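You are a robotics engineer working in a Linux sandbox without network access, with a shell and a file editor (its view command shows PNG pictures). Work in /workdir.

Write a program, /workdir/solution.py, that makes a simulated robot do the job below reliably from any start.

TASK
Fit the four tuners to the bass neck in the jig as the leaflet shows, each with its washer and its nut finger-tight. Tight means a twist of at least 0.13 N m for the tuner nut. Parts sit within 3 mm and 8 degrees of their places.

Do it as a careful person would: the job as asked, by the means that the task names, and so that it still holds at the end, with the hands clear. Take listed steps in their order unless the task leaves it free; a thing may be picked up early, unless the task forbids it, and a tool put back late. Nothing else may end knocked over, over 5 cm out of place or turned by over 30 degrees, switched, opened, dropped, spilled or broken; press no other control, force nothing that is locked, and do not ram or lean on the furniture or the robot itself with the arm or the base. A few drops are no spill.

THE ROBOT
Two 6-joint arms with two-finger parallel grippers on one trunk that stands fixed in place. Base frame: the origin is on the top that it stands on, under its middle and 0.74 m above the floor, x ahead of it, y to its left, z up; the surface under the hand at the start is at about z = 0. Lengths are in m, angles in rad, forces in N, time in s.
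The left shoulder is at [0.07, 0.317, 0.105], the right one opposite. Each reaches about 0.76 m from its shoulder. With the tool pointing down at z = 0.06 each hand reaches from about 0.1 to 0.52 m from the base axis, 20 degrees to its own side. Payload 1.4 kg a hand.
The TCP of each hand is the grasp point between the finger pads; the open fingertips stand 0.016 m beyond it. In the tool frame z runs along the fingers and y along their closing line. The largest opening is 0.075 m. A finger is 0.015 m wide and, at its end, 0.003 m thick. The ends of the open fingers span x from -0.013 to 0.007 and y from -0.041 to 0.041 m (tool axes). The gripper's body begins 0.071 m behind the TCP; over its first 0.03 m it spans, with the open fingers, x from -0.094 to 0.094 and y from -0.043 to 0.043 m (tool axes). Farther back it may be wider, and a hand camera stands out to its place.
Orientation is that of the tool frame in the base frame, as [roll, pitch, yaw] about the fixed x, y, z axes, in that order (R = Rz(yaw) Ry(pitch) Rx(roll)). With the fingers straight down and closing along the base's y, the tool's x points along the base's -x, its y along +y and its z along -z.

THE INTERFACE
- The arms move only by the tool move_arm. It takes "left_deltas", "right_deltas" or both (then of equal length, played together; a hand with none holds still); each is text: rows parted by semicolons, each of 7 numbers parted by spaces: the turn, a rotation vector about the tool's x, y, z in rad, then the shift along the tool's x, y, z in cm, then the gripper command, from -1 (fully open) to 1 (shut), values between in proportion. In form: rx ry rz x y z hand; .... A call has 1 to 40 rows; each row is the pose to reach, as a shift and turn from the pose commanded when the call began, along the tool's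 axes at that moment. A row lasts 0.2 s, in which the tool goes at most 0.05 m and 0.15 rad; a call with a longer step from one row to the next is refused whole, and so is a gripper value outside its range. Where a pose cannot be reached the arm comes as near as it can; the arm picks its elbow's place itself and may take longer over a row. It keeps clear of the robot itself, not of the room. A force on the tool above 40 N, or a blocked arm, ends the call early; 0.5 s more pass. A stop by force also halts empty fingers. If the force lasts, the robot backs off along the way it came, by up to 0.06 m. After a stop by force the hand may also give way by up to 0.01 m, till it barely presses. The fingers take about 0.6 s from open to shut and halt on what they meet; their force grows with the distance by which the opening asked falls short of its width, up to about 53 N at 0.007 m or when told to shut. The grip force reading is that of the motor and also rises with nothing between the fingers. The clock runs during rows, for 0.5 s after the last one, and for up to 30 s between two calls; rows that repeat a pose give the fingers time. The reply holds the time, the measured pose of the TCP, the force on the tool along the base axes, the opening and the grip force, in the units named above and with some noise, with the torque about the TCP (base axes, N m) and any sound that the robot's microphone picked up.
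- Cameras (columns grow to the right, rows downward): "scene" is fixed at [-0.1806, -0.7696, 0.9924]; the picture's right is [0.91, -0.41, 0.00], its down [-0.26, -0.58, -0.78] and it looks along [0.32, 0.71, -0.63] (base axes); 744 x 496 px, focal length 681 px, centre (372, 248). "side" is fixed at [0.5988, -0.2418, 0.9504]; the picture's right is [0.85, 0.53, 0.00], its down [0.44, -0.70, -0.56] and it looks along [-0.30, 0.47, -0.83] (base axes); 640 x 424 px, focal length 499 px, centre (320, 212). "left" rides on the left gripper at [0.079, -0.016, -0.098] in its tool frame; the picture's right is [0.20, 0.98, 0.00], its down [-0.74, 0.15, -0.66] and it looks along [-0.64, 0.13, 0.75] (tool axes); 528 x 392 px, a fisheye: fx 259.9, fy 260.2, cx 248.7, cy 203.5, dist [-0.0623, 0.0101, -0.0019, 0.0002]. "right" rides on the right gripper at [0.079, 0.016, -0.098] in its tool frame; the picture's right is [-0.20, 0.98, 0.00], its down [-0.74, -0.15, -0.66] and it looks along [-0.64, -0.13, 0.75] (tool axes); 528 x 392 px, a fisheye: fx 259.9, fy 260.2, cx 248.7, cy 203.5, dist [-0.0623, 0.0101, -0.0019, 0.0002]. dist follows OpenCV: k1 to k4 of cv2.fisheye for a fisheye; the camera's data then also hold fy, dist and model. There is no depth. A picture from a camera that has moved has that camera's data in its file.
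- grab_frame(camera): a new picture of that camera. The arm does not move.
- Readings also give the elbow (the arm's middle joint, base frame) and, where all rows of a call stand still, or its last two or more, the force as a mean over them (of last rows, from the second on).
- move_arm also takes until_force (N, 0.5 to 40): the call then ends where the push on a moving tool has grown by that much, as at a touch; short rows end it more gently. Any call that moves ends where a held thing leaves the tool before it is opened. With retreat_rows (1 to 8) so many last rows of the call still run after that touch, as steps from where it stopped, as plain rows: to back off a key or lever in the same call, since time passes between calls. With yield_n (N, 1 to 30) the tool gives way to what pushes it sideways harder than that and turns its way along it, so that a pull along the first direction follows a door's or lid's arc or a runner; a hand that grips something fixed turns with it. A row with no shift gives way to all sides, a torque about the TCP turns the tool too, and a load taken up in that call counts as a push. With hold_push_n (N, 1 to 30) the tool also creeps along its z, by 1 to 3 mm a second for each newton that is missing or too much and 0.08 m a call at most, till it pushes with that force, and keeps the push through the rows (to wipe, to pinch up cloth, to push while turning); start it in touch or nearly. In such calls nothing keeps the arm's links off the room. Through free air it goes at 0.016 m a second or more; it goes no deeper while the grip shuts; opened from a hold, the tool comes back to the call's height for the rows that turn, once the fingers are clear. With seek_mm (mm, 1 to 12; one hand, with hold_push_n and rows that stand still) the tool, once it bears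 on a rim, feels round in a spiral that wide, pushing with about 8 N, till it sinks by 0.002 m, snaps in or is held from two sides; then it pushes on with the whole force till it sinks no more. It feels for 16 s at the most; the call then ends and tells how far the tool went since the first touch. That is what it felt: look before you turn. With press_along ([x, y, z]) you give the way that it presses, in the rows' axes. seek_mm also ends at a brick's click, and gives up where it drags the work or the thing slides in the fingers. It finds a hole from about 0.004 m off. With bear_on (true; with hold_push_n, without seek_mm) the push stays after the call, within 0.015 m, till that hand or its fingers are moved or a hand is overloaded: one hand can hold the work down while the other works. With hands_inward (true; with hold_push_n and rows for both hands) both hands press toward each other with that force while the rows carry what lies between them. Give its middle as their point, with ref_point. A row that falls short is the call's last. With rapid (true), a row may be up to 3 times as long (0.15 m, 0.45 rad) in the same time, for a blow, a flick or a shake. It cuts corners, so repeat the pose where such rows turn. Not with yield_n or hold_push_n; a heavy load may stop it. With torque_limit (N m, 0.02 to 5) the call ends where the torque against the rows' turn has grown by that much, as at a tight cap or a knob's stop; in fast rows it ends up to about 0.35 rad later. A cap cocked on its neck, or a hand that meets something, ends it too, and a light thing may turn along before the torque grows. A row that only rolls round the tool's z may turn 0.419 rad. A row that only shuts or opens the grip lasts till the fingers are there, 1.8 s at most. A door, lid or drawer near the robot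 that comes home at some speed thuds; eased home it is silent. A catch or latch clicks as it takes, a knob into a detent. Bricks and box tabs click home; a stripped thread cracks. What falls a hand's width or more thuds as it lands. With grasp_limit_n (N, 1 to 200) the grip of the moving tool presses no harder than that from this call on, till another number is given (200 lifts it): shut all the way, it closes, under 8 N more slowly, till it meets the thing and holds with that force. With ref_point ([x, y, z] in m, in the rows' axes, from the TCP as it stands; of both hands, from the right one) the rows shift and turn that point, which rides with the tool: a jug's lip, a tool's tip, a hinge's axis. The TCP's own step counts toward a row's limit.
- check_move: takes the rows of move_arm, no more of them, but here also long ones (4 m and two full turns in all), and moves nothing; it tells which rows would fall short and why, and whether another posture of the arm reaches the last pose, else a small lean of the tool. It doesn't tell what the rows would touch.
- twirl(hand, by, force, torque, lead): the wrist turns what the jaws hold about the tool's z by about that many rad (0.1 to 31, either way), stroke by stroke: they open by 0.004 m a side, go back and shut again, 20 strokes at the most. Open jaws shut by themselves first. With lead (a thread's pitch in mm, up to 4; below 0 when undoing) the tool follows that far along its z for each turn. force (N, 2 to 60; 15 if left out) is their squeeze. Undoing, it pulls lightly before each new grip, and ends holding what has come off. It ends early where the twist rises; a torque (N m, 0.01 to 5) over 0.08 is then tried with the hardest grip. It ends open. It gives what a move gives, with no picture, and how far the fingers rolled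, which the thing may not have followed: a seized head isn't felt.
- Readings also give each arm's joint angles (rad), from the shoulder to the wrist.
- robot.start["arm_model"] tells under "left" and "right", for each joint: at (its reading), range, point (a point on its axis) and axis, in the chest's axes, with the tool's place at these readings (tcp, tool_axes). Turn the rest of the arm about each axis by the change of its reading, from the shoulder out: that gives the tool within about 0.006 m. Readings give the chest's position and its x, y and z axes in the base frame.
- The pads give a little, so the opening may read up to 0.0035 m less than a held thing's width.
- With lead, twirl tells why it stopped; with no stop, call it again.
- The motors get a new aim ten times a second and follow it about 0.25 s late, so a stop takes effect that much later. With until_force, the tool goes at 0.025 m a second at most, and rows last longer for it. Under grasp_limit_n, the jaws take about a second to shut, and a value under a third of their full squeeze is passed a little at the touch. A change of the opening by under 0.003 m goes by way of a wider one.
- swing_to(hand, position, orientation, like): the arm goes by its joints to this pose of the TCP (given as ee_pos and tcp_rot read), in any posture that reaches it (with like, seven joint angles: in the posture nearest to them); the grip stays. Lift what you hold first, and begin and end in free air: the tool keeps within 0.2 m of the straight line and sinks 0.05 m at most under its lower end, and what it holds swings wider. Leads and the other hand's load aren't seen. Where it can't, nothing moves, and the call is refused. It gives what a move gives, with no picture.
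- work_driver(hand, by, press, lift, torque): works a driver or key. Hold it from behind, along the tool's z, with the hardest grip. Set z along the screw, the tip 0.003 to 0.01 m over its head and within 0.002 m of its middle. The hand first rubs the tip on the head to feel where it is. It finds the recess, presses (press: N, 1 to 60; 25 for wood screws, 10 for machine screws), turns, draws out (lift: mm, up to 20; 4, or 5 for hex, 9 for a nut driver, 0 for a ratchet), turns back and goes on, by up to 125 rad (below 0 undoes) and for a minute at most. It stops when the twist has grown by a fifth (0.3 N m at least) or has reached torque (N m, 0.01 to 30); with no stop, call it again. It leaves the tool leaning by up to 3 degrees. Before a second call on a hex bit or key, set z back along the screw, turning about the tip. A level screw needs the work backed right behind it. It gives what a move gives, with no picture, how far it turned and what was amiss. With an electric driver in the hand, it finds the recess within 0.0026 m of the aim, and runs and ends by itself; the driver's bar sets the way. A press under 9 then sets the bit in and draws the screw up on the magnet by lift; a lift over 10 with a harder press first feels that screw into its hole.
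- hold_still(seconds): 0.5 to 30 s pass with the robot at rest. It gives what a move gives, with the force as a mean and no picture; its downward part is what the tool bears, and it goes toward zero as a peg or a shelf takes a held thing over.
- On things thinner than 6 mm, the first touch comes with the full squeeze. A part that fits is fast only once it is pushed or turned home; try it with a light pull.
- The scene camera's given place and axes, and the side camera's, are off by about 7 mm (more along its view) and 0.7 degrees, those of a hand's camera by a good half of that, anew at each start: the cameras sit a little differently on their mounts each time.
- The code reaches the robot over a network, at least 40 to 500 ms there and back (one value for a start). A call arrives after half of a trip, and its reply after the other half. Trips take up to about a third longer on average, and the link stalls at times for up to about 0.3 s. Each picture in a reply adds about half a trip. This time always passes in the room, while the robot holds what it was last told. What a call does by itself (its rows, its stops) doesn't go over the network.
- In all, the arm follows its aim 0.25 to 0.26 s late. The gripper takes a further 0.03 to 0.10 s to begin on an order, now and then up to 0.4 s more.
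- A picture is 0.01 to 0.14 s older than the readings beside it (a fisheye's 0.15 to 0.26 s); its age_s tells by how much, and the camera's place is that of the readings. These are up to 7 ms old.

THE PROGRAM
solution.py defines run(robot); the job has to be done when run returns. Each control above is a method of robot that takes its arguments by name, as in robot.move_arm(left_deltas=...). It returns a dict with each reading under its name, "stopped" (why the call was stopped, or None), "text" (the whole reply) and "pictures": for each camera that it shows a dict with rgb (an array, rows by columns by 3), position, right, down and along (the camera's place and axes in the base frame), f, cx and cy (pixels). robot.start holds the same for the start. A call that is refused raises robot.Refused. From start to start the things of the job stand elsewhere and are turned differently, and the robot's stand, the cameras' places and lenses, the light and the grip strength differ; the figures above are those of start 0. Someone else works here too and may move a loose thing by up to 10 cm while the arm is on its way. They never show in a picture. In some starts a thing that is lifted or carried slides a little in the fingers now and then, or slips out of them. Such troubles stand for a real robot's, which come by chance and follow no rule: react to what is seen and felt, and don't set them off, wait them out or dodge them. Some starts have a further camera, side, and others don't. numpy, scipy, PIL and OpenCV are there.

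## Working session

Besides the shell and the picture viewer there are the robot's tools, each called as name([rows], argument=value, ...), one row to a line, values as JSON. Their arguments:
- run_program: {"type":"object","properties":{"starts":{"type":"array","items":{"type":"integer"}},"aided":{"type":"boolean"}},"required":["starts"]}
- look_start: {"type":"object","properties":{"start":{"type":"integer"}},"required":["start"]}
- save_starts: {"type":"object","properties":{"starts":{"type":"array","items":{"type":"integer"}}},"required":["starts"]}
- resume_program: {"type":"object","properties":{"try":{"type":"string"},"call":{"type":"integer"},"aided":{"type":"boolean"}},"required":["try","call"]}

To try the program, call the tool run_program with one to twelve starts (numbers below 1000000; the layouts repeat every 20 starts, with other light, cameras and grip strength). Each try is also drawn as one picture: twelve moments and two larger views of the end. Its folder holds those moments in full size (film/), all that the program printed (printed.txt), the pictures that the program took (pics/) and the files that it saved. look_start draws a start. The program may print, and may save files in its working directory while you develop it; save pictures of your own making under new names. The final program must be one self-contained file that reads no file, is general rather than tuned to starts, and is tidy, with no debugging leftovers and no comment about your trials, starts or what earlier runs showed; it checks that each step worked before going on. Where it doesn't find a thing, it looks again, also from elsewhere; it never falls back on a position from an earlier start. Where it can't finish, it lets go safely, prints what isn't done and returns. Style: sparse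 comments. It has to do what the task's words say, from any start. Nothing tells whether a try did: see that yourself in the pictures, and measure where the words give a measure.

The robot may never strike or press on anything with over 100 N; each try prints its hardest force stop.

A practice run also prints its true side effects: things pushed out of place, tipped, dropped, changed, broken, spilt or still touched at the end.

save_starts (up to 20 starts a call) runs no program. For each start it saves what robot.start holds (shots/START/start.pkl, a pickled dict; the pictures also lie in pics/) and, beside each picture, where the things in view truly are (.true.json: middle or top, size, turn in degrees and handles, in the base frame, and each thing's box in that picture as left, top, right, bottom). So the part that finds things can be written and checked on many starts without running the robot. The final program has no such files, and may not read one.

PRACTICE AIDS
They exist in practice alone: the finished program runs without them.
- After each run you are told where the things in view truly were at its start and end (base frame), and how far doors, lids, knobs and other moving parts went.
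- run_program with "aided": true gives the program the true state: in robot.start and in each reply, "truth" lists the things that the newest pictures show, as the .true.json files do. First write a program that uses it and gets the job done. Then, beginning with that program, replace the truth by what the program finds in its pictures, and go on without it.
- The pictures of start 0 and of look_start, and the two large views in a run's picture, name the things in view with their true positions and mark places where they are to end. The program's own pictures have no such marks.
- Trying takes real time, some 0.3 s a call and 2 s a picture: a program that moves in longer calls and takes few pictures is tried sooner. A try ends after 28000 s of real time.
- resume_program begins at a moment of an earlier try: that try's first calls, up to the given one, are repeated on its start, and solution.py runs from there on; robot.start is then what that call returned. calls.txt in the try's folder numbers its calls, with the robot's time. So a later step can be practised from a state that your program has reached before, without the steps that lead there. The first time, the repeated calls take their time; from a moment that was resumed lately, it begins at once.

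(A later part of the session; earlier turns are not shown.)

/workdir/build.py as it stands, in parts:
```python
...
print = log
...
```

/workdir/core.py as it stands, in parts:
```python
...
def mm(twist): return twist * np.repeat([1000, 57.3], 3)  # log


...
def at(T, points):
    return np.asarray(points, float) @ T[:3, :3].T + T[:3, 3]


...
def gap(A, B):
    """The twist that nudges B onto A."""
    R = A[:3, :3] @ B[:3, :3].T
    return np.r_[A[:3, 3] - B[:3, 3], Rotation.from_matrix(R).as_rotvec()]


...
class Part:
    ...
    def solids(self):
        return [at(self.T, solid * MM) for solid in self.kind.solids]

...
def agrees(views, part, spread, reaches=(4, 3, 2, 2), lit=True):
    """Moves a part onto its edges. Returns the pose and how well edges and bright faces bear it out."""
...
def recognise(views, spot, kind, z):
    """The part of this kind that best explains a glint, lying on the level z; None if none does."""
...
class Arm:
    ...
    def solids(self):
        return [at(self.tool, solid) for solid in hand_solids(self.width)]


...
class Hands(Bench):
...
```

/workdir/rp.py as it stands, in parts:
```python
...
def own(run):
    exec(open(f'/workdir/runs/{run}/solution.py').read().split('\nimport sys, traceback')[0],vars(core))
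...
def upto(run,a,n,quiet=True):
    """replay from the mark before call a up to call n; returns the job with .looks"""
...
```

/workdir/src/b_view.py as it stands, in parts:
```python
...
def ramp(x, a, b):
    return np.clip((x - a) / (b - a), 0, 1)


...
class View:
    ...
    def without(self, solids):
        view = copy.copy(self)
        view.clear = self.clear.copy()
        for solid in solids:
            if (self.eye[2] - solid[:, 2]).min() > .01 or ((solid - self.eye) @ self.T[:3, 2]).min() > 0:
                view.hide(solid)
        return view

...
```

```bash
cd /workdir; cat rp.py; cat tmp/ed.py; cat tmp/g2.py; cat tmp/hl.py; cat build.py; cat tap.py; ls tmp | head -100
```

```text
"""dev only: replay a run offline with the current code; keeps every look"""
import core,tap,sys,os
from viz import *
np.set_printoptions(precision=1,suppress=True,linewidth=170,legacy='1.25')
def replay(run,fn=None,quiet=True):
    R=tap.Replay(run); src=f'/workdir/runs/{run}/from.txt'; b=tap.undump(open(src).read(),vars(core),R) if os.path.exists(src) else core.Job(R); core.mark=lambda j,w:j.call('hold_still',seconds=.5); b.looks=[]; look=b.look
    core.print=core.log=(lambda *a,**k:None) if quiet else (lambda *a,**k:print(f'[{R.n}]',*a))
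    def keep(arm,*a,**k):
        T0=arm.tool; v=look(arm,*a,**k); v.arm=arm; v.tool=arm.tool; v.jump=gap(arm.tool,T0)*np.repeat([1000,57.3],3); v.n=R.n; v.x=b.estimate.x.copy(); v.rgb=np.clip(v.layers[0][...,:3],0,255).astype('u1')
        v.items=[(m.shape,b.estimate.pose(n)) for n,m in b.estimate.marks.items() if m.shape is not None]; v.parts=[copy.copy(p) for p in b.parts]; b.looks.append(v); return v
    b.look=keep
    try: (fn or (lambda b:b.work()))(b)
    except tap.End as e: print('end of log',e)
    return b

import re
def own(run):
    exec(open(f'/workdir/runs/{run}/solution.py').read().split('\nimport sys, traceback')[0],vars(core))
def at_mark(run,n):
    """the job at the last MARK at or before call n, with a replay robot standing there"""
    marks=[(int(a),int(t)) for a,t in re.findall(r'^\[(\d+) (\d+)\] MARK',open(f'/workdir/runs/{run}/log.txt').read(),re.M) if int(a)<=n]
    R=tap.Replay(run)
    while R.n<marks[-1][0]:
        e=next(R._g)
        if not isinstance(e[2],str): R.n+=1; R.t=e[2].get('time_s',R.t)
    return tap.undump(f'/workdir/runs/{run}/ck_{R.t:.1f}.pkl',vars(core),R)
def upto(run,a,n,quiet=True):
    """replay from the mark before call a up to call n; returns the job with .looks"""
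    try: b=at_mark(run,a); fn=b.work
    except IndexError: b=core.Job(tap.Replay(run)); fn=lambda:(b.wake(),b.work())
    R=b.robot; b.looks=[]; look=b.look; core.mark=lambda j,w:j.call('hold_still',seconds=.5)
    core.print=core.log=(lambda *a,**k:None) if quiet else (lambda *a,**k:print(f'[{R.n}]',*a))
    def keep(arm,*a,**k):
        v=look(arm,*a,**k); v.arm=arm; v.tool=arm.tool; v.n=R.n; v.rgb=np.clip(v.layers[0][...,:3],0,255).astype('u1')
        v.items=[(m.shape,b.estimate.pose(n)) for n,m in b.estimate.marks.items() if m.shape is not None]; v.parts=[copy.copy(p) for p in b.parts]; b.looks.append(v)
        if R.n>=n: raise tap.End('done')
        return v
    b.look=keep
    try: fn()
    except tap.End as e: pass
    return b
def sub(f,*pairs):
    f='/workdir/src/'+f; s=open(f).read()
    for a,b in pairs:
        assert s.count(a)==1,(f,a,s.count(a))
        s=s.replace(a,b)
    open(f,'w').write(s)
def between(f,a,b,new):
    f='/workdir/src/'+f; s=open(f).read(); i=s.index(a); j=s.index(b,i) if b else len(s)
    open(f,'w').write(s[:i]+new+s[j:])
import sys; sys.path.insert(0,'/workdir')
from rp import *
b=at_mark(sys.argv[1],int(sys.argv[2])); arm=b.left
part=min(b.loose(Tuner),key=lambda p:arm.reach(p.T[:3,3])); kind=Tuner
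print('foot',arm.foot/MM,'reach',arm.reach(part.T[:3,3])/MM,'az',arm.outward(part.T[:3,3])/DEG,'yaw',yaw_of(part.T)/DEG)
obstacles=b.obstacles(part); points=np.r_[hand_points(kind.width), hand_points(kind.width + SPARE)]
for pitch in range(-50,51,10):
  for heading in np.arange(-180,180,15)*DEG:
    T=flat(*part.T[:2,3],.021)@fingertips(heading+arm.outward(part.T[:3,3]),pitch*DEG); q=arm.joints(T); qu=arm.joints(raised(T,.053))
    if min(room(q),room(qu))>-.05 and arm.reach(at(T,-TCP))>.12:
        print(pitch,round(heading/DEG),'q',q/DEG,'room %.2f %.2f'%(room(q),room(qu)),'wrist',round(arm.reach(at(T,-TCP))/MM),'cam',round(arm.reach(at(T,(.079,0,-.098)))/MM),'cr',int(arm.cramped(T)),'clear %.0f'%(obstacles.clearance(at(T,points))/MM),'hull %.0f'%(b.strangeness(arm.hull(T)).max()/MM),'ymax %.0f'%(arm.hull(T)[:,1].max()/MM))
import sys,re; sys.path.insert(0,'/workdir')
from rp import *
for run in sys.argv[1:]:
    b=upto(run,0,33); V=b.looks[-9:]
    if not hasattr(b,'strange'): b.chart(V)
    out=[]; n=0
    for e in tap.load(run):
        if e[0]=='start' or isinstance(e[2],str): continue
        n+=1
        if e[0]!='move_arm' or n<33: continue
        for arm in b.arms:
            if arm.name+'_deltas' in e[1]:
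                arm.note(e[2]); arm.aim=arm.q; T=arm.tool; h=arm.hull(T); s=b.strangeness(h); i=s.argmax()
                if T[2,3]<.1: out.append((round(s[i]/MM),n,arm.name[0],int(i),*(h[i]/MM).round().astype(int).tolist()))
    out.sort(reverse=True); o=[]
    for x in out:
        if x[0]>-2 and all(abs(x[1]-y[1])>8 for y in o): o.append(x)
    print(run,o[:4],flush=True)
import glob,sys
def source(): return '\n\n'.join(open(f).read().rstrip('\n')+'\n' for f in sorted(glob.glob('/workdir/src/*.py')))
DEV='''

import sys, traceback
sys.path.insert(0, '/workdir')
import tap
_run, _log, _say = run, None, print
np.set_printoptions(precision=1, suppress=True, linewidth=170, legacy='1.25')
def log(*a, **k):
    _say(f'[{_tap.n} {_tap.t:.0f}]', *a, file=_log, flush=True)
print = log
def mark(job, what):
    job.call('hold_still', seconds=.5)
    tap.dump(job, globals(), f'ck_{_tap.t:.1f}.pkl')
    log('MARK', what)
def run(robot):
    global _tap, _log
    import os
    _tap, _log = tap.Tap(robot), open('log.txt', 'w')
    try:
        if _tap.t > 1:
            name = tap.checkpoint_for(_tap.t, os.getcwd().split('start')[-1])
            open('from.txt', 'w').write(name)
            tap.undump(name, globals(), _tap).work()
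        else:
            _run(_tap)
        log('END')
    except Exception:
        log(traceback.format_exc())
'''
def final():
    import ast,re
    text=source(); lines=text.split('\n'); drop=set()
    for node in ast.walk(ast.parse(text)):
        if isinstance(node,ast.Expr) and isinstance(node.value,ast.Call) and getattr(node.value.func,'id','') in ('log','mark'):
            drop|=set(range(node.lineno-1,node.end_lineno))
    text='\n'.join(l for i,l in enumerate(lines) if i not in drop and not l.endswith('# log'))
    text=re.sub(r'\n{4,}','\n\n\n',text); ast.parse(text)
    assert not re.search(r'(?<![\w.])(log|mark|mm)\(',text)
    return text
if __name__=='__main__':
    open('/workdir/core.py','w').write(source())
    if 'dev' in sys.argv: open('/workdir/solution.py','w').write(source()+DEV)
    if 'final' in sys.argv: open('/workdir/solution.py','w').write(final())
"""dev only: records every robot call; replays them offline"""
import pickle,os,sys,time,traceback
class Tap:
    def __init__(s,robot):
        s._r=robot; s.start=robot.start; s.Refused=robot.Refused; s._f=open('tap.pkl','wb'); s.n=0; s.t=robot.start.get('time_s'); s._put('start',{},robot.start)
    def _put(s,name,kw,r): pickle.dump((name,kw,r),s._f); s._f.flush()
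    def __getattr__(s,name):
        def f(**kw):
            try: r=getattr(s._r,name)(**kw)
            except s.Refused as e: s._put(name,kw,str(e)); raise
            s.n+=1; s.t=r.get('time_s',s.t); s._put(name,kw,r); return r
        return f
def load(run):
    f=open(f'/workdir/runs/{run}/tap.pkl','rb')
    while True:
        try: yield pickle.load(f)
        except EOFError: return
class End(BaseException): pass
class Replay:
    class Refused(Exception): pass
    def __init__(s,run): s._g=load(run); s.start=next(s._g)[2]; s.n=0; s.t=s.start.get('time_s')
    def __getattr__(s,name):
        def f(**kw):
            e=next(s._g,None)
            if e is None or e[0]!=name: raise End(f'{s.n} {name} {e and e[0]}')
            if isinstance(e[2],str): raise s.Refused(e[2])
            s.n+=1; s.t=e[2].get('time_s',s.t); return e[2]
        return f
import glob,io
def dump(job,G,name):
    class P(pickle.Pickler):
        def persistent_id(s,o):
            if o is job.robot: return '@robot'
            if isinstance(o,type) and G.get(o.__name__) is o and o.__module__==G['__name__']: return o.__name__
    with open(name,'wb') as f: P(f,4).dump(job)
def undump(name,G,robot):
    class U(pickle.Unpickler):
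        def persistent_load(s,k): return robot if k=='@robot' else G[k]
    return U(open(name,'rb')).load()
def checkpoint_for(t,st):
    c=sorted(glob.glob(f'/workdir/runs/*_start{st}/ck_{t:.1f}.pkl')); return c[-1]
a.py
c0.py
chk.pkl
ck.py
ck2.py
ck3.py
ck4.py
ck5.py
cr.py
crop.py
det.py
dry.py
e1.py
e2.py
e20.py
e21.py
e22.py
e3.py
e4.py
e5.py
e6.py
ed.py
ev.py
ev2.py
ev_29.pkl
ev_33.pkl
ev_34.pkl
ev_35.pkl
ev_36.pkl
ev_37.pkl
evall.sh
fg.py
fg2.py
g.py
g2.py
hd.py
hl.py
ih.py
lean.pkl
lg.sh
lint.py
lk.py
ln.py
ln2.py
ln3.py
ln4.py
log.pkl
map.py
mk.py
ml.py
mv.py
nk.py
nk2.py
nk3.py
nu.py
o.txt
o1.txt
o2.txt
off.py
oor.py
pk.py
pp.py
sm.py
solution_017.py
src_017
src_019
src_021
st.py
sv_008_start0.pkl
sv_008_start1.pkl
sv_008_start10.pkl
sv_008_start14.pkl
sv_008_start19.pkl
sv_008_start2.pkl
sv_008_start3.pkl
sv_008_start4.pkl
sv_008_start5.pkl
sv_008_start6.pkl
sv_008_start8.pkl
sv_008_start9.pkl
tf.py
tn.py
tn2.py
tn3.py
tq.py
tu.py
v1.py
```

```bash
cd /workdir; cat tmp/fg2.py | head -60; grep -n -B6 -A3 "no longer" runs/021_start40/log.txt | cut -c1-170 | head -60; grep -c "no longer" runs/021_start*/log.txt
```

```text
import sys,os,time; sys.path.insert(0,'/workdir')
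from viz import *
import core
np.set_printoptions(precision=1,suppress=True,linewidth=190)
class R: pass
X=[]
for s in list(range(20))+list(range(5000,5020)):
    r=R(); r.start=pickle.load(open(f'shots/{s}/start.pkl','rb')); b=Job(r)
    for arm in b.arms:
        v=arm.take(r.start['pictures'][arm.name]); t=time.time()
        b.estimate.update(arm,v,fingers=True); t=time.time()-t
        def sh(x):
            tool,v.T=arm.frames(x); P,nn,hit,wt=v.edges(finger_shape(arm.width),tool,2.5,False); m=v.misses(P,nn,hit)[0]
            y=at(inv(tool),P)[:,1]; return [round(float(share(m[k],wt[k])[0]),2) for k in (y<0,y>0)]
        x0=b.estimate.x[arm.slots].copy(); s0=sh(x0)
        # exhaustive
        best_=(sum(s0),x0)
        if min(s0)<.8:
            for i in range(30):
                e=Estimate(); e.random=np.random.default_rng(i); e.x[arm.slots][:3]=e.random.normal(size=3)*.005
                e.update(arm,v,fingers=True); x=e.x[arm.slots].copy(); best_=max(best_,(sum(sh(x)),x),key=lambda p:p[0])
        X.append(np.r_[arm.side,best_[1][:6]/MM])
        print(s,arm.name,s0,x0[:6]/MM,f'{t:.2f}s',*( ('->',sh(best_[1]),best_[1][:6]/MM) if min(s0)<.8 else ()))
X=np.array(X)
for side in (1,-1): x=X[X[:,0]==side,1:]; print(x.mean(0),x.std(0)); print(np.cov(x[:,:3].T))
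280-[355 948] MARK tighten_nut
281-[355 948] fetch nut left 0.02 [150.1 118.6   0. ] 0
282-[358 952] look left {'board', 'neck'}  [-0.   0.5 -0.   0.1  0.   0.1]
283-[358 952]  confirm nut 0.0 [-1.1 -0.5  0.  -0.  -0.   0.4]
284-[359 952] look left {'board', 'neck'}  [-0.   0.1  0.   0.   0.  -0. ]
285-[359 952]  confirm nut 0.0 [-0.9 -0.3  0.  -0.  -0.   0.8]
286:[359 952] Trouble: a nut is no longer where it was.
287-[361 957] MARK recover
288-[361 957] seek [150.1 118.6   3.5]
289-[363 961] look left {'board', 'neck'}  [-0.1  0.1 -0.2  0.1  0.  -0. ]
--
293-[368 972] parts N[298 549   4] N[320 351   4] N[150 118   3]
294-[368 972] fetch nut left 0.27 [150.  118.3  -0. ] 0
295-[370 976] look left {'board', 'neck'}  [-0.1  0.1 -0.1  0.   0.  -0. ]
296-[370 976]  confirm nut 0.0 [-0.2 -0.1  0.  -0.  -0.  -1.2]
297-[371 976] look left {'board', 'neck'}  [-0.  0. -0.  0.  0. -0.]
298-[371 976]  confirm nut 0.0 [-0.1 -0.2  0.  -0.  -0.   0.8]
299:[371 976] Trouble: a nut is no longer where it was.
300-[373 980] MARK recover
301-[373 980] seek [150.  118.3   3.5]
302-[375 984] look left {'board', 'neck'}  [-0.2  0.1 -0.2  0.1  0.  -0. ]
--
306-[380 994] parts N[298 549   4] N[320 351   4] N[150 118   3]
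307-[380 994] fetch nut left 0.3 [150.2 118.2  -0. ] 0
308-[382 998] look left {'board', 'neck'}  [-0.1  0.6 -0.2  0.1  0.1  0.1]
309-[382 998]  confirm nut 0.0 [-0.9 -0.1  0.  -0.  -0.  -0.2]
310-[383 998] look left {'board', 'neck'}  [0.  0.1 0.  0.  0.  0. ]
311-[383 998]  confirm nut 0.0 [-0.9  0.   0.  -0.  -0.  -0.3]
312:[383 998] Trouble: a nut is no longer where it was.
313-[385 1003] MARK recover
314-[385 1003] seek [150.2 118.2   3.5]
315-[387 1007] look left {'board', 'neck'}  [-0.2  0.2 -0.2  0.1  0.  -0. ]
runs/021_start40/log.txt:3
runs/021_start41/log.txt:1
runs/021_start42/log.txt:0
runs/021_start43/log.txt:0
runs/021_start44/log.txt:1
runs/021_start45/log.txt:0
runs/021_start46/log.txt:5
runs/021_start47/log.txt:1
runs/021_start48/log.txt:1
runs/021_start50/log.txt:0
runs/021_start52/log.txt:0
runs/021_start59/log.txt:0
```

```bash
cd /workdir; export OMP_NUM_THREADS=1 OPENBLAS_NUM_THREADS=1; cat > tmp/cf.py <<'E'
import sys; sys.path.insert(0,'/workdir')
from rp import *
import rp
def shaded(self):
    view=copy.copy(self); grey=ramp(self.red,.05,.22)*ramp(self.red,.62,.48)*ramp(self.blue,-.12,.04)
    view.metal=grey*ramp(self.light,-1.7,-1.2); view.layers=self.layers[0],np.dstack([self.red,view.metal,self.pale]); return view
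for arg in sys.argv[1:]:
  run,ns=arg.split(':'); own(run)
  C=core.Hands.confirm
  for n in map(int,ns.split(',')):
    def confirm(self,view,part):
        out=[]
        for v in (view,shaded(view)):
            views=[v.without(self.solids(part))]
            T,a=core.agrees(views,part,part.kind.spread,(8,6,4,3,2,2)); _,a2=core.agrees(views,part,part.kind.spread,(8,6,4,3,2,2),False)
            f=core.recognise(views,at(part.T,-part.kind.guesses[0][0][:3,3]+[0,0,.007]),part.kind,part.T[2,3])
            out+=['|',round(a,2),round(a2,2),mm(gap(T,part.T))[[0,1,5]],f and mm(gap(f.T,part.T))[[0,1]]]
        print(run,self.robot.n,part.kind.name,*out,flush=True)
        return C(self,view,part)
    core.Hands.confirm=confirm
    upto(run,n,n+1)
E
for s in 41 44 47; do grep -B2 "no longer" runs/021_start$s/log.txt | cut -c1-150; done; python tmp/cf.py 021_start40:358,370 021_start46:183,564,579 021_start48:333
```

```text
[327 729] look right {'neck', 'board'}  [-0.   0.   0.1  0.  -0.   0. ]
[327 729]  confirm washer 0.0 [ 0.4 -0.2 -0.   0.   0.   0. ]
[327 729] Trouble: a washer is no longer where it was.
[52 116] look left {'neck', 'board', 'jig'}  [-0. -0. -0. -0. -0. -0.]
[52 116]  confirm tuner 0.0 [-0.3 -1.3  0.   0.  -0.   0.4]
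[52 116] Trouble: a tuner is no longer where it was.
[36 69] look left {'neck', 'board', 'jig'}  [-0.  -0.1 -0.1 -0.  -0.  -0. ]
[36 69]  confirm tuner 0.0 [0. 0. 0. 0. 0. 0.]
[36 69] Trouble: a tuner is no longer where it was.
021_start40 358 nut | 0.0 0.58 [-1.1 -0.5  0.4] None | 0.0 0.97 [-1.  -0.3  0.5] None
021_start40 370 nut | 0.0 0.8 [-0.2 -0.1 -1.2] None | 0.0 0.96 [-0.2 -0.1 -2. ] [-0.2 -0. ]
021_start46 183 nut | 0.0 0.91 [ 0.2 -0.4 -3. ] None | 0.98 0.98 [ 0.2 -0.3 -2.8] [ 0.2 -0.3]
021_start46 564 nut | 0.0 0.67 [-1.8 -0.5  0.1] None | 0.91 0.91 [-1.8 -0.5  0.4] [-1.7 -0.4]
021_start46 579 nut | 0.0 0.72 [-0.4  0.2  0.6] None | 0.92 0.92 [-0.5  0.3  1.1] [-0.5  0.3]
021_start48 333 nut | 0.0 0.7 [-0.5 -0.2 -2.2] None | 0.79 0.79 [-0.4 -0.2 -2.1] [-0.5 -0.2]
```

```bash
cd /workdir; export OMP_NUM_THREADS=1 OPENBLAS_NUM_THREADS=1; python tmp/cf.py 021_start41:326 021_start44:51 021_start47:35; for r in runs/019_start*; do echo $r $(grep "no longer" $r/log.txt | cut -c1-50 | tr '\n' ' '); done
```

```text
021_start41 326 washer | 0.0 0.7 [ 0.4 -0.2  0. ] None | 0.8 0.8 [ 0.6 -0.4  0. ] [ 0.5 -0.3]
021_start44 51 tuner | 0.0 0.09 [-0.3 -1.2  0.5] None | 0.0 0.09 [-0.3 -1.2  0.5] None
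021_start47 35 tuner | 0.0 0.0 [0. 0. 0.] None | 0.0 0.0 [0. 0. 0.] None
runs/019_start28
runs/019_start29
runs/019_start30
runs/019_start31
runs/019_start32 [96 183] Trouble: a tuner is no longer where it wa
runs/019_start33 [271 533] Trouble: the neck is no longer where it [308 590] Trouble: the neck is no longer where it [345 647] Trouble: the neck is no longer where it [382 708] Trouble: the neck is no longer where it
runs/019_start34
runs/019_start35 [36 61] Trouble: a tuner is no longer where it was [220 461] Trouble: the neck is no longer where it
runs/019_start36
runs/019_start37 [142 304] Trouble: a tuner is no longer where it w
runs/019_start38 [129 256] Trouble: a tuner is no longer where it w
runs/019_start39
```

```bash
cd /workdir; for r in runs/021_start*; do echo $r $(grep -E " hold 0\.[0-5]" $r/log.txt | awk '{print $1 $4 "/" $NF}' | tr '\n' ' '); done; grep -h -E "Trouble" runs/021_start*/log.txt | sed 's/^\[[0-9 ]*\]//' | sort | uniq -c | sort -rn
```

```text
runs/021_start40 [380.51/17.9 [1440.58/18.0 [2180.36/23.3 [2370.44/22.0 [2560.36/22.1 [2730.56/23.4 [2900.51/18.3 [4010.48/18.0 [4030.5/18.0 [4680.45/17.9 [5240.58/17.7 [5260.27/17.7
runs/021_start41 [1780.56/18.2 [1940.49/18.1 [2060.34/18.1 [3490.56/23.9 [3680.56/18.2 [4280.42/18.2 [4300.53/18.2 [4920.44/18.0 [4940.56/18.0 [5530.4/18.4 [5550.5/18.4
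runs/021_start42 [1610.59/18.3 [2890.55/22.3 [3090.5/18.1 [3690.56/18.2 [3710.49/18.2 [4300.48/17.7 [4320.36/17.7 [4890.45/18.2
runs/021_start43 [760.56/12.8 [1850.58/18.0 [3500.52/18.1 [4080.55/17.7 [4100.53/17.7 [4680.52/18.2 [4700.37/18.2 [5420.53/17.7 [5440.32/17.7
runs/021_start44 [1860.43/18.1 [1990.54/17.9 [2120.0/20.4 [3060.5/23.8 [3250.58/23.4 [3610.39/18.2 [4230.42/18.1 [5570.49/18.0 [6200.49/17.9
runs/021_start45 [1800.54/18.2 [3370.5/18.1 [3990.5/18.1 [4730.47/18.0 [5310.43/18.2 [5330.46/18.2
runs/021_start46 [2110.29/17.9 [2360.39/18.0 [3850.52/18.4 [3870.41/18.4 [4490.4/17.9 [5110.44/17.7 [6120.28/18.0 [6140.45/18.0
runs/021_start47 [1720.56/20.7 [1840.44/18.1 [1950.55/18.5
runs/021_start48 [3520.54/18.0 [4130.33/18.0 [4700.55/18.1 [4720.56/18.1 [5350.55/18.1 [5490.32/18.1
runs/021_start50
runs/021_start52 [3710.51/18.0 [3730.47/18.0 [4420.52/17.6 [4440.45/17.6 [5060.46/18.1 [5640.35/18.4 [5780.58/17.8 [5800.43/17.8
runs/021_start59 [6080.59/17.8 [7750.38/18.0 [8350.57/17.7 [9110.46/17.8 [9730.37/18.3
     50  Trouble: a place is out of reach.
     10  Trouble: the right arm stopped: out of reach.
      9  Trouble: a nut is no longer where it was.
      4  Trouble: a tuner cannot be got at.
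      2  Trouble: the left arm stopped: stopped in row 4 (left hand): the arm was blocked; the commanded pose is now the measured one.
      2  Trouble: a tuner is no longer where it was.
      1  Trouble: the left arm stopped: stopped in row 6 (left hand): the arm was blocked; the commanded pose is now the measured one.
      1  Trouble: the left arm stopped: stopped in row 17 (left hand): the held thing left the tool; the commanded pose is now the measured one.
      1  Trouble: the headstock has caught on a tuner.
      1  Trouble: a washer is no longer where it was.
      1  Trouble: a tuner does not sink into its pocket.
```

```bash
cd /workdir; export OMP_NUM_THREADS=1 OPENBLAS_NUM_THREADS=1; python build.py; python tmp/g2.py 021_start50 125 | cut -c1-150; grep -n -E "MARK|Trouble|shift|fetch" runs/021_start50/log.txt | head -40 | cut -c1-170
```

```text
foot [ 77.2 290.3 101.4] reach 98.47977655373327 az 35.775676439841746 yaw 8.914739689662053
-50 -135 q [ 61.8   0.6 157.   64.5 115.7 -24.3] room 0.31 0.08 wrist 120 cam 77 cr 1 clear -8 hull 17 ymax 338
-50 -120 q [ 46.5   5.9 151.3  64.9 116.  -24.5] room 0.40 0.11 wrist 146 cam 86 cr 1 clear -22 hull -8 ymax 337
-50 -105 q [ 33.5  11.  145.5  66.6 114.7 -22.8] room 0.37 0.10 wrist 171 cam 96 cr 0 clear -26 hull -30 ymax 338
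-50 -90 q [ 21.8  15.5 139.8  69.  112.5 -20.1] room 0.33 0.08 wrist 195 cam 105 cr 0 clear -27 hull -52 ymax 339
-50 -75 q [ 11.   19.4 134.5  71.6 109.6 -16.8] room 0.29 0.06 wrist 216 cam 114 cr 0 clear -27 hull -61 ymax 353
-50 -60 q [  0.8  22.6 129.8  74.1 106.2 -13.3] room 0.24 0.02 wrist 233 cam 121 cr 0 clear -27 hull -63 ymax 376
-50 -45 q [ -9.1  25.2 126.   76.3 102.5  -9.7] room 0.20 -0.01 wrist 248 cam 127 cr 0 clear -17 hull -64 ymax 397
-50 -30 q [-18.8  27.  123.1  78.   98.5  -6. ] room 0.17 -0.03 wrist 258 cam 131 cr 0 clear 4 hull -60 ymax 418
-50 -15 q [-28.3  28.  121.4  79.   94.5  -2.4] room 0.16 -0.04 wrist 264 cam 134 cr 0 clear 13 hull -8 ymax 472
-50 0 q [-37.8  28.3 120.8  79.4  90.3   1.3] room 0.15 -0.05 wrist 266 cam 135 cr 0 clear 14 hull 40 ymax 520
-50 15 q [-47.2  27.8 121.4  79.   86.1   5. ] room 0.16 -0.04 wrist 264 cam 134 cr 0 clear 16 hull 80 ymax 559
-50 30 q [-56.8  26.6 123.1  77.9  82.    8.6] room 0.18 -0.03 wrist 258 cam 131 cr 0 clear 19 hull 106 ymax 588
-50 45 q [-66.4  24.6 126.   76.2  78.1  12.3] room 0.21 -0.00 wrist 248 cam 127 cr 0 clear 23 hull 123 ymax 603
-50 60 q [-76.3  21.9 129.8  74.   74.3  15.8] room 0.24 0.03 wrist 233 cam 121 cr 0 clear 24 hull 121 ymax 605
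-50 75 q [-86.6  18.5 134.5  71.5  70.9  19.2] room 0.29 0.06 wrist 216 cam 114 cr 0 clear 23 hull 108 ymax 592
-50 90 q [-97.4  14.5 139.8  68.9  67.8  22.4] room 0.33 0.09 wrist 195 cam 105 cr 0 clear 22 hull 88 ymax 572
-50 105 q [-109.     9.9  145.5   66.6   65.4   24.9] room 0.37 0.11 wrist 171 cam 96 cr 0 clear 20 hull 61 ymax 544
-50 120 q [-122.     4.8  151.3   65.    64.    26.4] room 0.40 0.11 wrist 146 cam 86 cr 1 clear 18 hull 60 ymax 505
-50 135 q [-137.4   -0.5  157.    64.7   64.2   26. ] room 0.18 0.08 wrist 120 cam 77 cr 1 clear 16 hull 65 ymax 456
-40 -120 q [ 42.   -8.1 152.9  66.1 113.9 -32.4] room 0.38 0.09 wrist 133 cam 93 cr 1 clear -20 hull -2 ymax 364
-40 -105 q [ 29.9  -1.7 147.7  66.1 112.4 -29.7] room 0.38 0.11 wrist 157 cam 96 cr 0 clear -27 hull -23 ymax 363
-40 -90 q [ 19.    3.7 142.5  67.3 110.3 -26. ] room 0.36 0.10 wrist 180 cam 99 cr 0 clear -27 hull -44 ymax 361
-40 -75 q [  8.8   8.3 137.7  69.  107.6 -21.7] room 0.33 0.09 wrist 200 cam 103 cr 0 clear -26 hull -41 ymax 359
-40 -60 q [ -0.9  12.  133.5  70.8 104.5 -17.2] room 0.30 0.07 wrist 218 cam 105 cr 0 clear -26 hull -38 ymax 380
-40 -45 q [-10.3  14.8 130.   72.5 101.2 -12.6] room 0.27 0.05 wrist 231 cam 108 cr 0 clear -17 hull -37 ymax 398
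-40 -30 q [-19.5  16.8 127.3  73.8  97.7  -8. ] room 0.25 0.03 wrist 241 cam 110 cr 0 clear 5 hull -37 ymax 417
-40 -15 q [-28.6  18.  125.7  74.6  94.   -3.3] room 0.23 0.02 wrist 247 cam 111 cr 0 clear 13 hull -14 ymax 466
-40 0 q [-37.7  18.3 125.2  74.9  90.3   1.3] room 0.23 0.01 wrist 249 cam 111 cr 0 clear 14 hull 30 ymax 510
-40 15 q [-46.8  17.8 125.7  74.6  86.6   5.9] room 0.23 0.02 wrist 247 cam 111 cr 0 clear 16 hull 66 ymax 546
-40 30 q [-55.9  16.5 127.3  73.7  83.   10.6] room 0.25 0.03 wrist 241 cam 110 cr 0 clear 19 hull 92 ymax 572
-40 45 q [-65.1  14.3 130.   72.4  79.4  15.1] room 0.27 0.05 wrist 231 cam 108 cr 0 clear 22 hull 106 ymax 586
-40 60 q [-74.6  11.3 133.5  70.7  76.   19.7] room 0.30 0.07 wrist 218 cam 105 cr 0 clear 24 hull 105 ymax 588
-40 75 q [-84.3   7.4 137.7  68.9  72.9  24.1] room 0.33 0.09 wrist 200 cam 103 cr 0 clear 22 hull 93 ymax 577
-40 90 q [-94.5   2.8 142.5  67.2  70.1  28.2] room 0.36 0.11 wrist 180 cam 99 cr 0 clear 21 hull 73 ymax 557
-40 105 q [-105.4   -2.8  147.6   66.1   67.8   31.8] room 0.38 0.11 wrist 157 cam 96 cr 0 clear 20 hull 49 ymax 533
-40 120 q [-117.5   -9.2  152.8   66.2   66.2   34.4] room 0.38 0.09 wrist 133 cam 93 cr 1 clear 18 hull 59 ymax 499
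-30 -105 q [ 24.5 -14.2 149.2  66.3 109.4 -37.9] room 0.38 0.11 wrist 141 cam 102 cr 1 clear -14 hull -16 ymax 387
-30 -90 q [ 14.8  -8.  144.9  66.2 107.4 -32.8] room 0.38 0.12 wrist 162 cam 99 cr 0 clear -10 hull -32 ymax 382
-30 -75 q [  5.6  -2.9 140.7  66.9 105.  -27.3] room 0.37 0.12 wrist 182 cam 96 cr 0 clear -13 hull -22 ymax 375
-30 -60 q [ -3.3   1.1 137.1  67.9 102.4 -21.6] room 0.35 0.11 wrist 198 cam 93 cr 1 clear -14 hull -15 ymax 385
-30 -45 q [-12.    4.1 134.   68.9  99.6 -15.9] room 0.33 0.10 wrist 211 cam 91 cr 1 clear -5 hull -11 ymax 400
-30 -30 q [-20.6   6.3 131.8  69.8  96.6 -10.1] room 0.32 0.09 wrist 220 cam 89 cr 1 clear 8 hull -11 ymax 417
-30 -15 q [-29.2   7.5 130.4  70.4  93.5  -4.4] room 0.31 0.08 wrist 226 cam 88 cr 1 clear 13 hull -14 ymax 459
-30 0 q [-37.7   7.9 129.9  70.6  90.4   1.3] room 0.30 0.08 wrist 228 cam 87 cr 1 clear 13 hull 18 ymax 497
-30 15 q [-46.1   7.3 130.4  70.4  87.2   7. ] room 0.31 0.08 wrist 226 cam 88 cr 1 clear 15 hull 46 ymax 529
-30 30 q [-54.7   5.9 131.8  69.8  84.1  12.7] room 0.32 0.09 wrist 220 cam 89 cr 1 clear 18 hull 72 ymax 552
-30 45 q [-63.3   3.6 134.   68.9  81.1  18.4] room 0.33 0.10 wrist 211 cam 91 cr 1 clear 22 hull 84 ymax 564
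-30 60 q [-72.    0.4 137.1  67.8  78.2  24.1] room 0.35 0.11 wrist 198 cam 93 cr 1 clear 24 hull 85 ymax 567
-30 75 q [-80.9  -3.7 140.7  66.8  75.5  29.7] room 0.37 0.12 wrist 182 cam 96 cr 0 clear 22 hull 74 ymax 558
-30 90 q [-90.1  -8.9 144.8  66.2  73.1  35.1] room 0.38 0.13 wrist 162 cam 99 cr 0 clear 21 hull 55 ymax 539
-30 105 q [-99.9 -15.2 149.2  66.3  71.   40.2] room 0.38 0.12 wrist 141 cam 102 cr 1 clear 19 hull 44 ymax 518
-20 -105 q [ 16.4 -25.6 150.2  66.8 105.  -48.2] room 0.37 0.12 wrist 123 cam 113 cr 1 clear -3 hull -11 ymax 411
-20 -90 q [  8.6 -19.3 146.8  65.7 103.4 -41. ] room 0.39 0.14 wrist 143 cam 105 cr 1 clear 0 hull -26 ymax 402
-20 -75 q [  0.8 -14.1 143.5  65.4 101.6 -33.8] room 0.40 0.15 wrist 160 cam 96 cr 0 clear -4 hull -11 ymax 390
-20 -60 q [ -6.9 -10.  140.6  65.5  99.6 -26.7] room 0.39 0.15 wrist 175 cam 86 cr 1 clear -4 hull 8 ymax 391
-20 -45 q [-14.6  -6.9 138.2  65.9  97.4 -19.7] room 0.39 0.15 wrist 187 cam 78 cr 1 clear 1 hull 17 ymax 402
-20 -30 q [-22.3  -4.7 136.3  66.2  95.2 -12.6] room 0.38 0.14 wrist 195 cam 70 cr 1 clear 11 hull 18 ymax 416
-20 -15 q [-29.9  -3.5 135.2  66.5  92.8  -5.7] room 0.38 0.14 wrist 200 cam 65 cr 1 clear 12 hull 10 ymax 451
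-20 0 q [-37.6  -3.1 134.8  66.6  90.4   1.3] room 0.37 0.14 wrist 202 cam 63 cr 1 clear 13 hull 1 ymax 483
-20 15 q [-45.2  -3.6 135.2  66.5  88.    8.2] room 0.38 0.14 wrist 200 cam 65 cr 1 clear 15 hull 25 ymax 508
-20 30 q [-52.9  -5.  136.3  66.2  85.6  15.2] room 0.38 0.14 wrist 195 cam 70 cr 1 clear 17 hull 47 ymax 527
-20 45 q [-60.6  -7.4 138.1  65.8  83.3  22.2] room 0.39 0.15 wrist 187 cam 78 cr 1 clear 21 hull 58 ymax 539
-20 60 q [-68.3 -10.6 140.6  65.5  81.1  29.2] room 0.39 0.15 wrist 175 cam 86 cr 1 clear 24 hull 61 ymax 541
-20 75 q [-76.  -14.8 143.5  65.3  79.   36.3] room 0.40 0.15 wrist 160 cam 96 cr 0 clear 22 hull 51 ymax 535
-20 90 q [-83.7 -20.1 146.8  65.6  77.1  43.4] room 0.39 0.14 wrist 143 cam 105 cr 1 clear 20 hull 36 ymax 520
-20 105 q [-91.6 -26.6 150.1  66.8  75.5  50.6] room 0.37 0.13 wrist 123 cam 113 cr 1 clear 19 hull 46 ymax 499
-10 -90 q [ -0.6 -29.4 148.2  65.7  97.8 -51.4] room 0.39 0.16 wrist 124 cam 114 cr 1 clear 5 hull -17 ymax 421
-10 -75 q [ -6.2 -24.8 146.   64.5  96.8 -42.1] room 0.41 0.18 wrist 138 cam 101 cr 1 clear 2 hull -6 ymax 405
-10 -60 q [-12.2 -21.1 143.9  63.8  95.7 -33.1] room 0.42 0.19 wrist 151 cam 86 cr 1 clear 0 hull 17 ymax 396
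-10 -45 q [-18.4 -18.3 142.2  63.5  94.5 -24.3] room 0.43 0.19 wrist 161 cam 71 cr 1 clear 6 hull 37 ymax 405
-10 -30 q [-24.7 -16.3 140.9  63.3  93.2 -15.7] room 0.43 0.20 wrist 168 cam 56 cr 1 clear 11 hull 40 ymax 416
-10 -15 q [-31.1 -15.1 140.1  63.2  91.8  -7.2] room 0.43 0.20 wrist 172 cam 45 cr 1 clear 13 hull 31 ymax 442
-10 0 q [-37.5 -14.8 139.8  63.2  90.4   1.3] room 0.43 0.20 wrist 173 cam 40 cr 1 clear 12 hull 20 ymax 466
-10 15 q [-43.9 -15.2 140.1  63.2  89.    9.7] room 0.43 0.20 wrist 172 cam 45 cr 1 clear 14 hull 5 ymax 485
-10 30 q [-50.3 -16.5 140.9  63.3  87.7  18.2] room 0.43 0.20 wrist 168 cam 56 cr 1 clear 17 hull 20 ymax 500
-10 45 q [-56.6 -18.6 142.2  63.5  86.3  26.8] room 0.43 0.19 wrist 161 cam 71 cr 1 clear 21 hull 29 ymax 509
-10 60 q [-62.8 -21.6 143.9  63.8  85.1  35.6] room 0.42 0.19 wrist 151 cam 86 cr 1 clear 24 hull 31 ymax 511
-10 75 q [-68.8 -25.4 145.9  64.5  83.9  44.6] room 0.41 0.18 wrist 138 cam 101 cr 1 clear 21 hull 25 ymax 508
-10 90 q [-74.4 -30.1 148.2  65.7  82.9  54. ] room 0.39 0.16 wrist 124 cam 114 cr 1 clear 20 hull 19 ymax 499
0 -60 q [-20.  -31.7 146.9  63.1  90.2 -41.3] room 0.43 0.21 wrist 126 cam 90 cr 1 clear 6 hull 29 ymax 403
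0 -45 q [-24.1 -29.7 146.   62.   90.3 -30.3] room 0.45 0.23 wrist 133 cam 70 cr 1 clear 8 hull 50 ymax 407
0 -30 q [-28.4 -28.3 145.3  61.2  90.4 -19.7] room 0.47 0.24 wrist 138 cam 50 cr 1 clear 11 hull 60 ymax 417
0 -15 q [-32.9 -27.4 144.9  60.8  90.4  -9.1] room 0.47 0.25 wrist 141 cam 30 cr 1 clear 11 hull 47 ymax 433
0 0 q [-37.4 -27.2 144.7  60.6  90.5   1.3] room 0.48 0.25 wrist 142 cam 19 cr 1 clear 11 hull 20 ymax 448
0 15 q [-42.  -27.5 144.9  60.8  90.6  11.7] room 0.47 0.25 wrist 141 cam 30 cr 1 clear 12 hull 1 ymax 460
0 30 q [-46.5 -28.4 145.3  61.2  90.6  22.2] room 0.47 0.24 wrist 138 cam 50 cr 1 clear 16 hull -1 ymax 469
0 45 q [-50.8 -29.9 146.   62.   90.7  32.9] room 0.45 0.23 wrist 133 cam 70 cr 1 clear 20 hull 10 ymax 475
0 60 q [-54.7 -32.  146.8  63.1  90.7  44. ] room 0.43 0.21 wrist 126 cam 90 cr 1 clear 24 hull 10 ymax 478
19:[33 57] MARK survey
21:[33 57] shift tuner left 0.3 [298.9 176.5  -0. ] 0
33:[45 84] fetch tuner right 0.26 [338.4 -81.6   0. ] 0
44:[62 124] MARK seat_tuner
45:[62 124] shift tuner left 0.3 [296.1 317.7  -0. ] 0
56:[74 151] fetch tuner right 1.36 [139.4  78.7   0. ] 0
70:[94 198] MARK seat_tuner
71:[94 198] shift tuner left 4.89 [157.1 347.9  -0. ] 20
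72:[95 207] Trouble: a place is out of reach.
73:[96 208] MARK recover
74:[96 208] shift tuner left 0.53 [377.8 408.4  -0. ] 0
85:[107 230] fetch tuner right 0.43 [340.4 -80.6   0. ] 0
97:[125 271] MARK seat_tuner
98:[125 271] shift tuner left 4.88 [157.1 347.9  -0. ] 20
99:[126 278] Trouble: a place is out of reach.
100:[127 279] MARK recover
101:[127 279] shift tuner left 4.94 [157.1 347.9  -0. ] 20
102:[127 279] Trouble: a place is out of reach.
103:[128 283] MARK recover
104:[128 283] shift tuner left 5.6 [157.1 347.9  -0. ] 20
105:[128 283] Trouble: a tuner cannot be got at.
106:[129 287] MARK recover
121:[155 327] MARK seek
123:[155 327] shift tuner left 6.17 [157.5 349.9  -0. ] 20
125:[156 332] Trouble: the left arm stopped: stopped in row 6 (left hand): the arm was blocked; the commanded pose is now the measured one.
126:[157 333] MARK recover
127:[157 333] shift tuner left 5.01 [157.5 349.9  -0. ] 20
129:[159 338] Trouble: the left arm stopped: stopped in row 4 (left hand): the arm was blocked; the commanded pose is now the measured one.
130:[160 339] MARK recover
131:[160 339] shift tuner left 5.88 [157.5 349.9  -0. ] 20
133:[162 344] Trouble: the left arm stopped: stopped in row 4 (left hand): the arm was blocked; the commanded pose is now the measured one.
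134:[163 345] MARK recover
135:[163 345] shift tuner left 5.4 [157.5 349.9  -0. ] 20
136:[163 345] Trouble: a tuner cannot be got at.
137:[164 348] MARK recover
152:[193 393] MARK seek
154:[193 393] shift tuner left 6.02 [156.8 348.8   0. ] 20
155:[193 393] Trouble: a place is out of reach.
156:[194 396] MARK recover
157:[194 396] shift tuner left 5.6 [156.8 348.8   0. ] 20
```

View /workdir/start0/pics/000_scene.png

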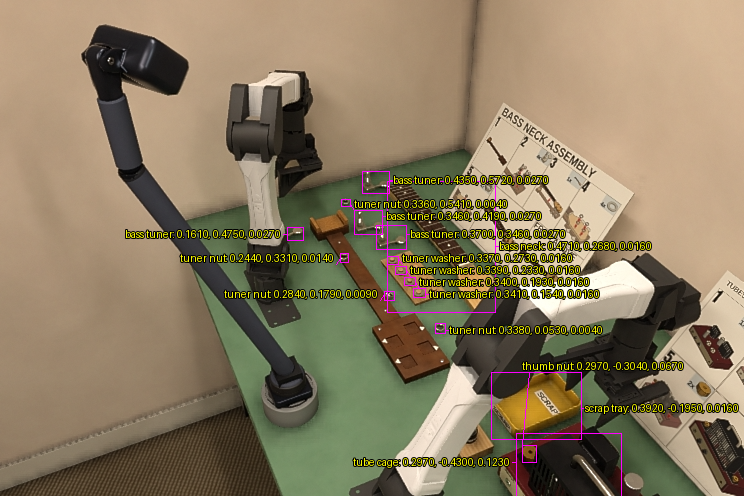

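```bash
cd /workdir; for s in 47 40 46; do echo == $s; awk '/level 0.051/{p=1} /MARK fit_neck|Trouble/{if(p){print; exit}} p' runs/021_start$s/log.txt | cut -c1-175; done
```

```text
== 47
[237 513] level 0.051
[238 517]  settle [-0.  -1.   0.8] [-0.8  3.3  0.6  8.8  2.   2.3]
[239 521]  settle [ 0.2  0.5 -1.4] [-0.7  3.2  1.8  7.7  2.1  2.6]
[240 521]  neck right 0.88 [-0.2 -0.   0.1  0.   0.1  0. ] on jig [ 0.1  0.5 49.5  0.1  0.1  0.1] [ 1.8 -0.3 -3.4]
[240 521] level 0.042
[241 524]  settle [ 1.6 -1.1  5.8] [-1.5  1.  -1.6  9.4  0.5  1.5]
[242 528]  settle [ 0.1 -1.8  4.9] [-1.6 -0.6 -3.7  9.1 -1.7  0.3]
[243 528]  neck right 0.82 [ 0.1  0.1 -0.1 -0.4 -0.   0.1] on jig [ 0.8 -1.7 48.3 -1.1 -0.2 -0. ] [ 1.   0.2 -3. ]
[244 532]  settle [ 0.7 -0.9  2. ] [-2.1 -1.7 -2.6  6.5 -4.   0.9]
[245 532]  neck right 0.84 [-0.  -0.5  0.2 -1.2 -0.  -0.2] on jig [ 0.2 -1.2 48.2 -1.7  0.  -0. ] [ 0.7  0.2 -2.7]
[245 532] Trouble: the headstock has caught on a tuner.
== 40
[182 431] level 0.051
[183 435]  settle [-1.1 -1.8  0.9] [  1.2   0.7   0.7  -6.2 -15.9  -1.5]
[184 439]  settle [ 0.5 -0.2 -0. ] [  0.6   1.5   0.1  -6.3 -16.2  -1.6]
[185 439]  neck right 0.63 [-1.3 -0.7  5.1  1.4  0.2  0.3] on jig [ 0.1 -0.8 51.2  1.3  0.2  0.4] [ 0.9 -0.1 -3.6]
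[185 439] level 0.042
[186 444]  settle [-0.4 -0.8  0.5] [  0.9   0.8   0.4  -7.1 -16.2  -1.9]
[187 444]  neck right 0.68 [ 0.4 -0.  -0.5 -2.2  0.2 -0. ] on jig [-0.2 -0.7 49.7 -2.4  0.3 -0.2] [ 0.2  0.3 -4.9]
[188 448]  settle [-1.3 -0.4  0.3] [ -0.1   0.4   1.6  -7.  -19.4  -2.6]
[189 448]  neck right 0.63 [ 0.6 -0.8  0.3 -1.5  0.3 -0.1] on jig [-0.9 -1.1 47.8 -1.9  0.8 -0. ] [-0.4  0.1 -4. ]
[189 448] level 0.032
[190 453]  settle [-0.7 -0.6 -0.3] [  0.3   1.9   0.4  -5.9 -19.4  -2.7]
[191 453]  neck right 0.58 [-2.1 -0.8  4.5 -1.5  0.7  0.6] on jig [-0.8 -1.1 41.3 -1.4  1.1  0.5] [ 0.6 -0.1 -3. ]
[192 457]  settle [-0.6 -0.7  0.5] [  0.3   0.9   1.5  -6.1 -21.3  -1.3]
[193 457]  neck right 0.43 [-1.  -0.8 -0.  -0.1  0.7  0.3] on jig [-0.5 -1.4 32.6 -0.4  0.9  0.5] [-1.1  0.9 -3.5]
[193 457] level 0.022
[194 462]  settle [ 0.8 -0.5  6.9] [  0.5  -2.9  -2.5  -2.1 -22.4   2.7]
[195 466]  settle [ 0.5 -0.4  6.5] [  1.7  -6.9  -6.5   1.9 -21.5   6.7]
[196 466]  neck right 0.43 [-3.3 -1.2 11.7  3.5  0.4  0.6] on jig [-0.9 -0.9 27.9  3.5  0.   1.1] [-1.6 -1.6  3.6]
[197 471]  settle [-1.5 -1.3 15.5] [  5.7 -10.9 -10.5   5.9 -19.4  10.7]
[198 474]  settle [-1.6 -1.2 15.2] [  9.7 -14.9 -14.5   9.9 -18.2  14.7]
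[199 474]  neck right 0.49 [  3.    1.4 -11.7  -0.2   0.7  -0.6] on jig [-0.6  0.1 26.1 -0.   0.8 -0. ] [-4.7 -5.8 16. ]
[205 487] look right {'board', 'neck'}  [ 0.4 -0.2  0.   0.  -0.  -0.1]
[207 490] look right {'board', 'neck'}  [-0.3  0.3 -0.   0.   0.   0.1]
[207 490]  neck at [ 0.1  0.1  0.9 -0.1  0.1 -0.2]
[208 492] MARK fit_neck
== 46
[278 600] level 0.051
[279 604]  settle [ 1.3 -0.7  0.9] [ 0.5  6.3  0.9 13.7  5.2  1.9]
[280 608]  settle [-0.3 -0.2 -0.8] [ 0.7  6.9  0.1 13.8  5.4  1.7]
[281 608]  neck right 0.82 [-1.7 -0.2 -0.6 -0.3  0.3 -0.1] on jig [-2.2 -0.4 50.4 -0.1  0.3 -0.1] [-1.  -1.1 -2.8]
[282 612]  settle [-0.5  1.3 -1.5] [ 0.2  6.2  1.4 13.8  4.8  0.8]
[283 615]  settle [-1.4  0.1 -0.4] [ 0.4  6.   1.5 14.3  3.6  1.1]
[284 615]  neck right 0.85 [ 0.3  0.2  0.2  0.1 -0.2  0.1] on jig [-0.8  0.3 50.3  0.2  0.  -0. ] [ 1.2 -0.8 -3.3]
[284 615] level 0.042
[285 619]  settle [-0.4  0.2  1. ] [ 0.6  4.4  1.2 14.9  3.7  1.1]
[286 619]  neck right 0.86 [-0.4 -0.2  0.  -0.2  0.4 -0. ] on jig [-0.9 -0.  43.7 -0.2  0.3 -0. ] [-1.3  0.7 -3.5]
[286 619] level 0.032
[287 623]  settle [0.  0.  0.7] [ 0.8  3.7 -0.4 16.7  4.3  1.5]
[288 623]  neck right 0.81 [-0.3 -0.2  0.4  0.  -0.2 -0.1] on jig [-0.5 -0.2 33.   0.1 -0.2 -0. ] [-0.5 -0.3 -3.9]
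[288 623] level 0.022
[289 627]  settle [ 0.8 -1.4  6.2] [ 0.4 -0.3 -0.8 15.4  2.4  2. ]
[290 630]  settle [ 0.5 -1.7  5.2] [ 0.4 -2.7 -3.1 16.2  1.   3. ]
[291 630]  neck right 0.79 [-0.3  0.2  0.1  0.2 -0.  -0.1] on jig [-0.  -1.5 26.8 -0.3 -0.1  0. ] [ 0.2 -0.8 -0.8]
[292 634]  settle [ 0.2 -1.2  5.1] [-0.1 -4.7 -6.4 18.9 -1.   2.8]
[293 638]  settle [-2.1 -1.8  4.7] [ 0.9 -7.3 -8.8 21.1 -2.3  3.1]
[294 638]  neck right 0.8 [ 1.1  0.4  0.1  0.1 -0.   0.3] on jig [-0.  -1.4 26.6 -0.3 -0.1  0. ] [ 0.3 -0.7  2.5]
[300 648] look right {'neck', 'board'}  [ 0.4 -0.2  0.1  0.  -0.  -0.1]
[302 650] look right {'neck', 'board'}  [-0.2  0.3  0.1 -0.  -0.   0.1]
[302 650]  neck at [ 0.2 -0.7  1.   0.   0.   0.2]
[303 652] MARK fit_neck
```

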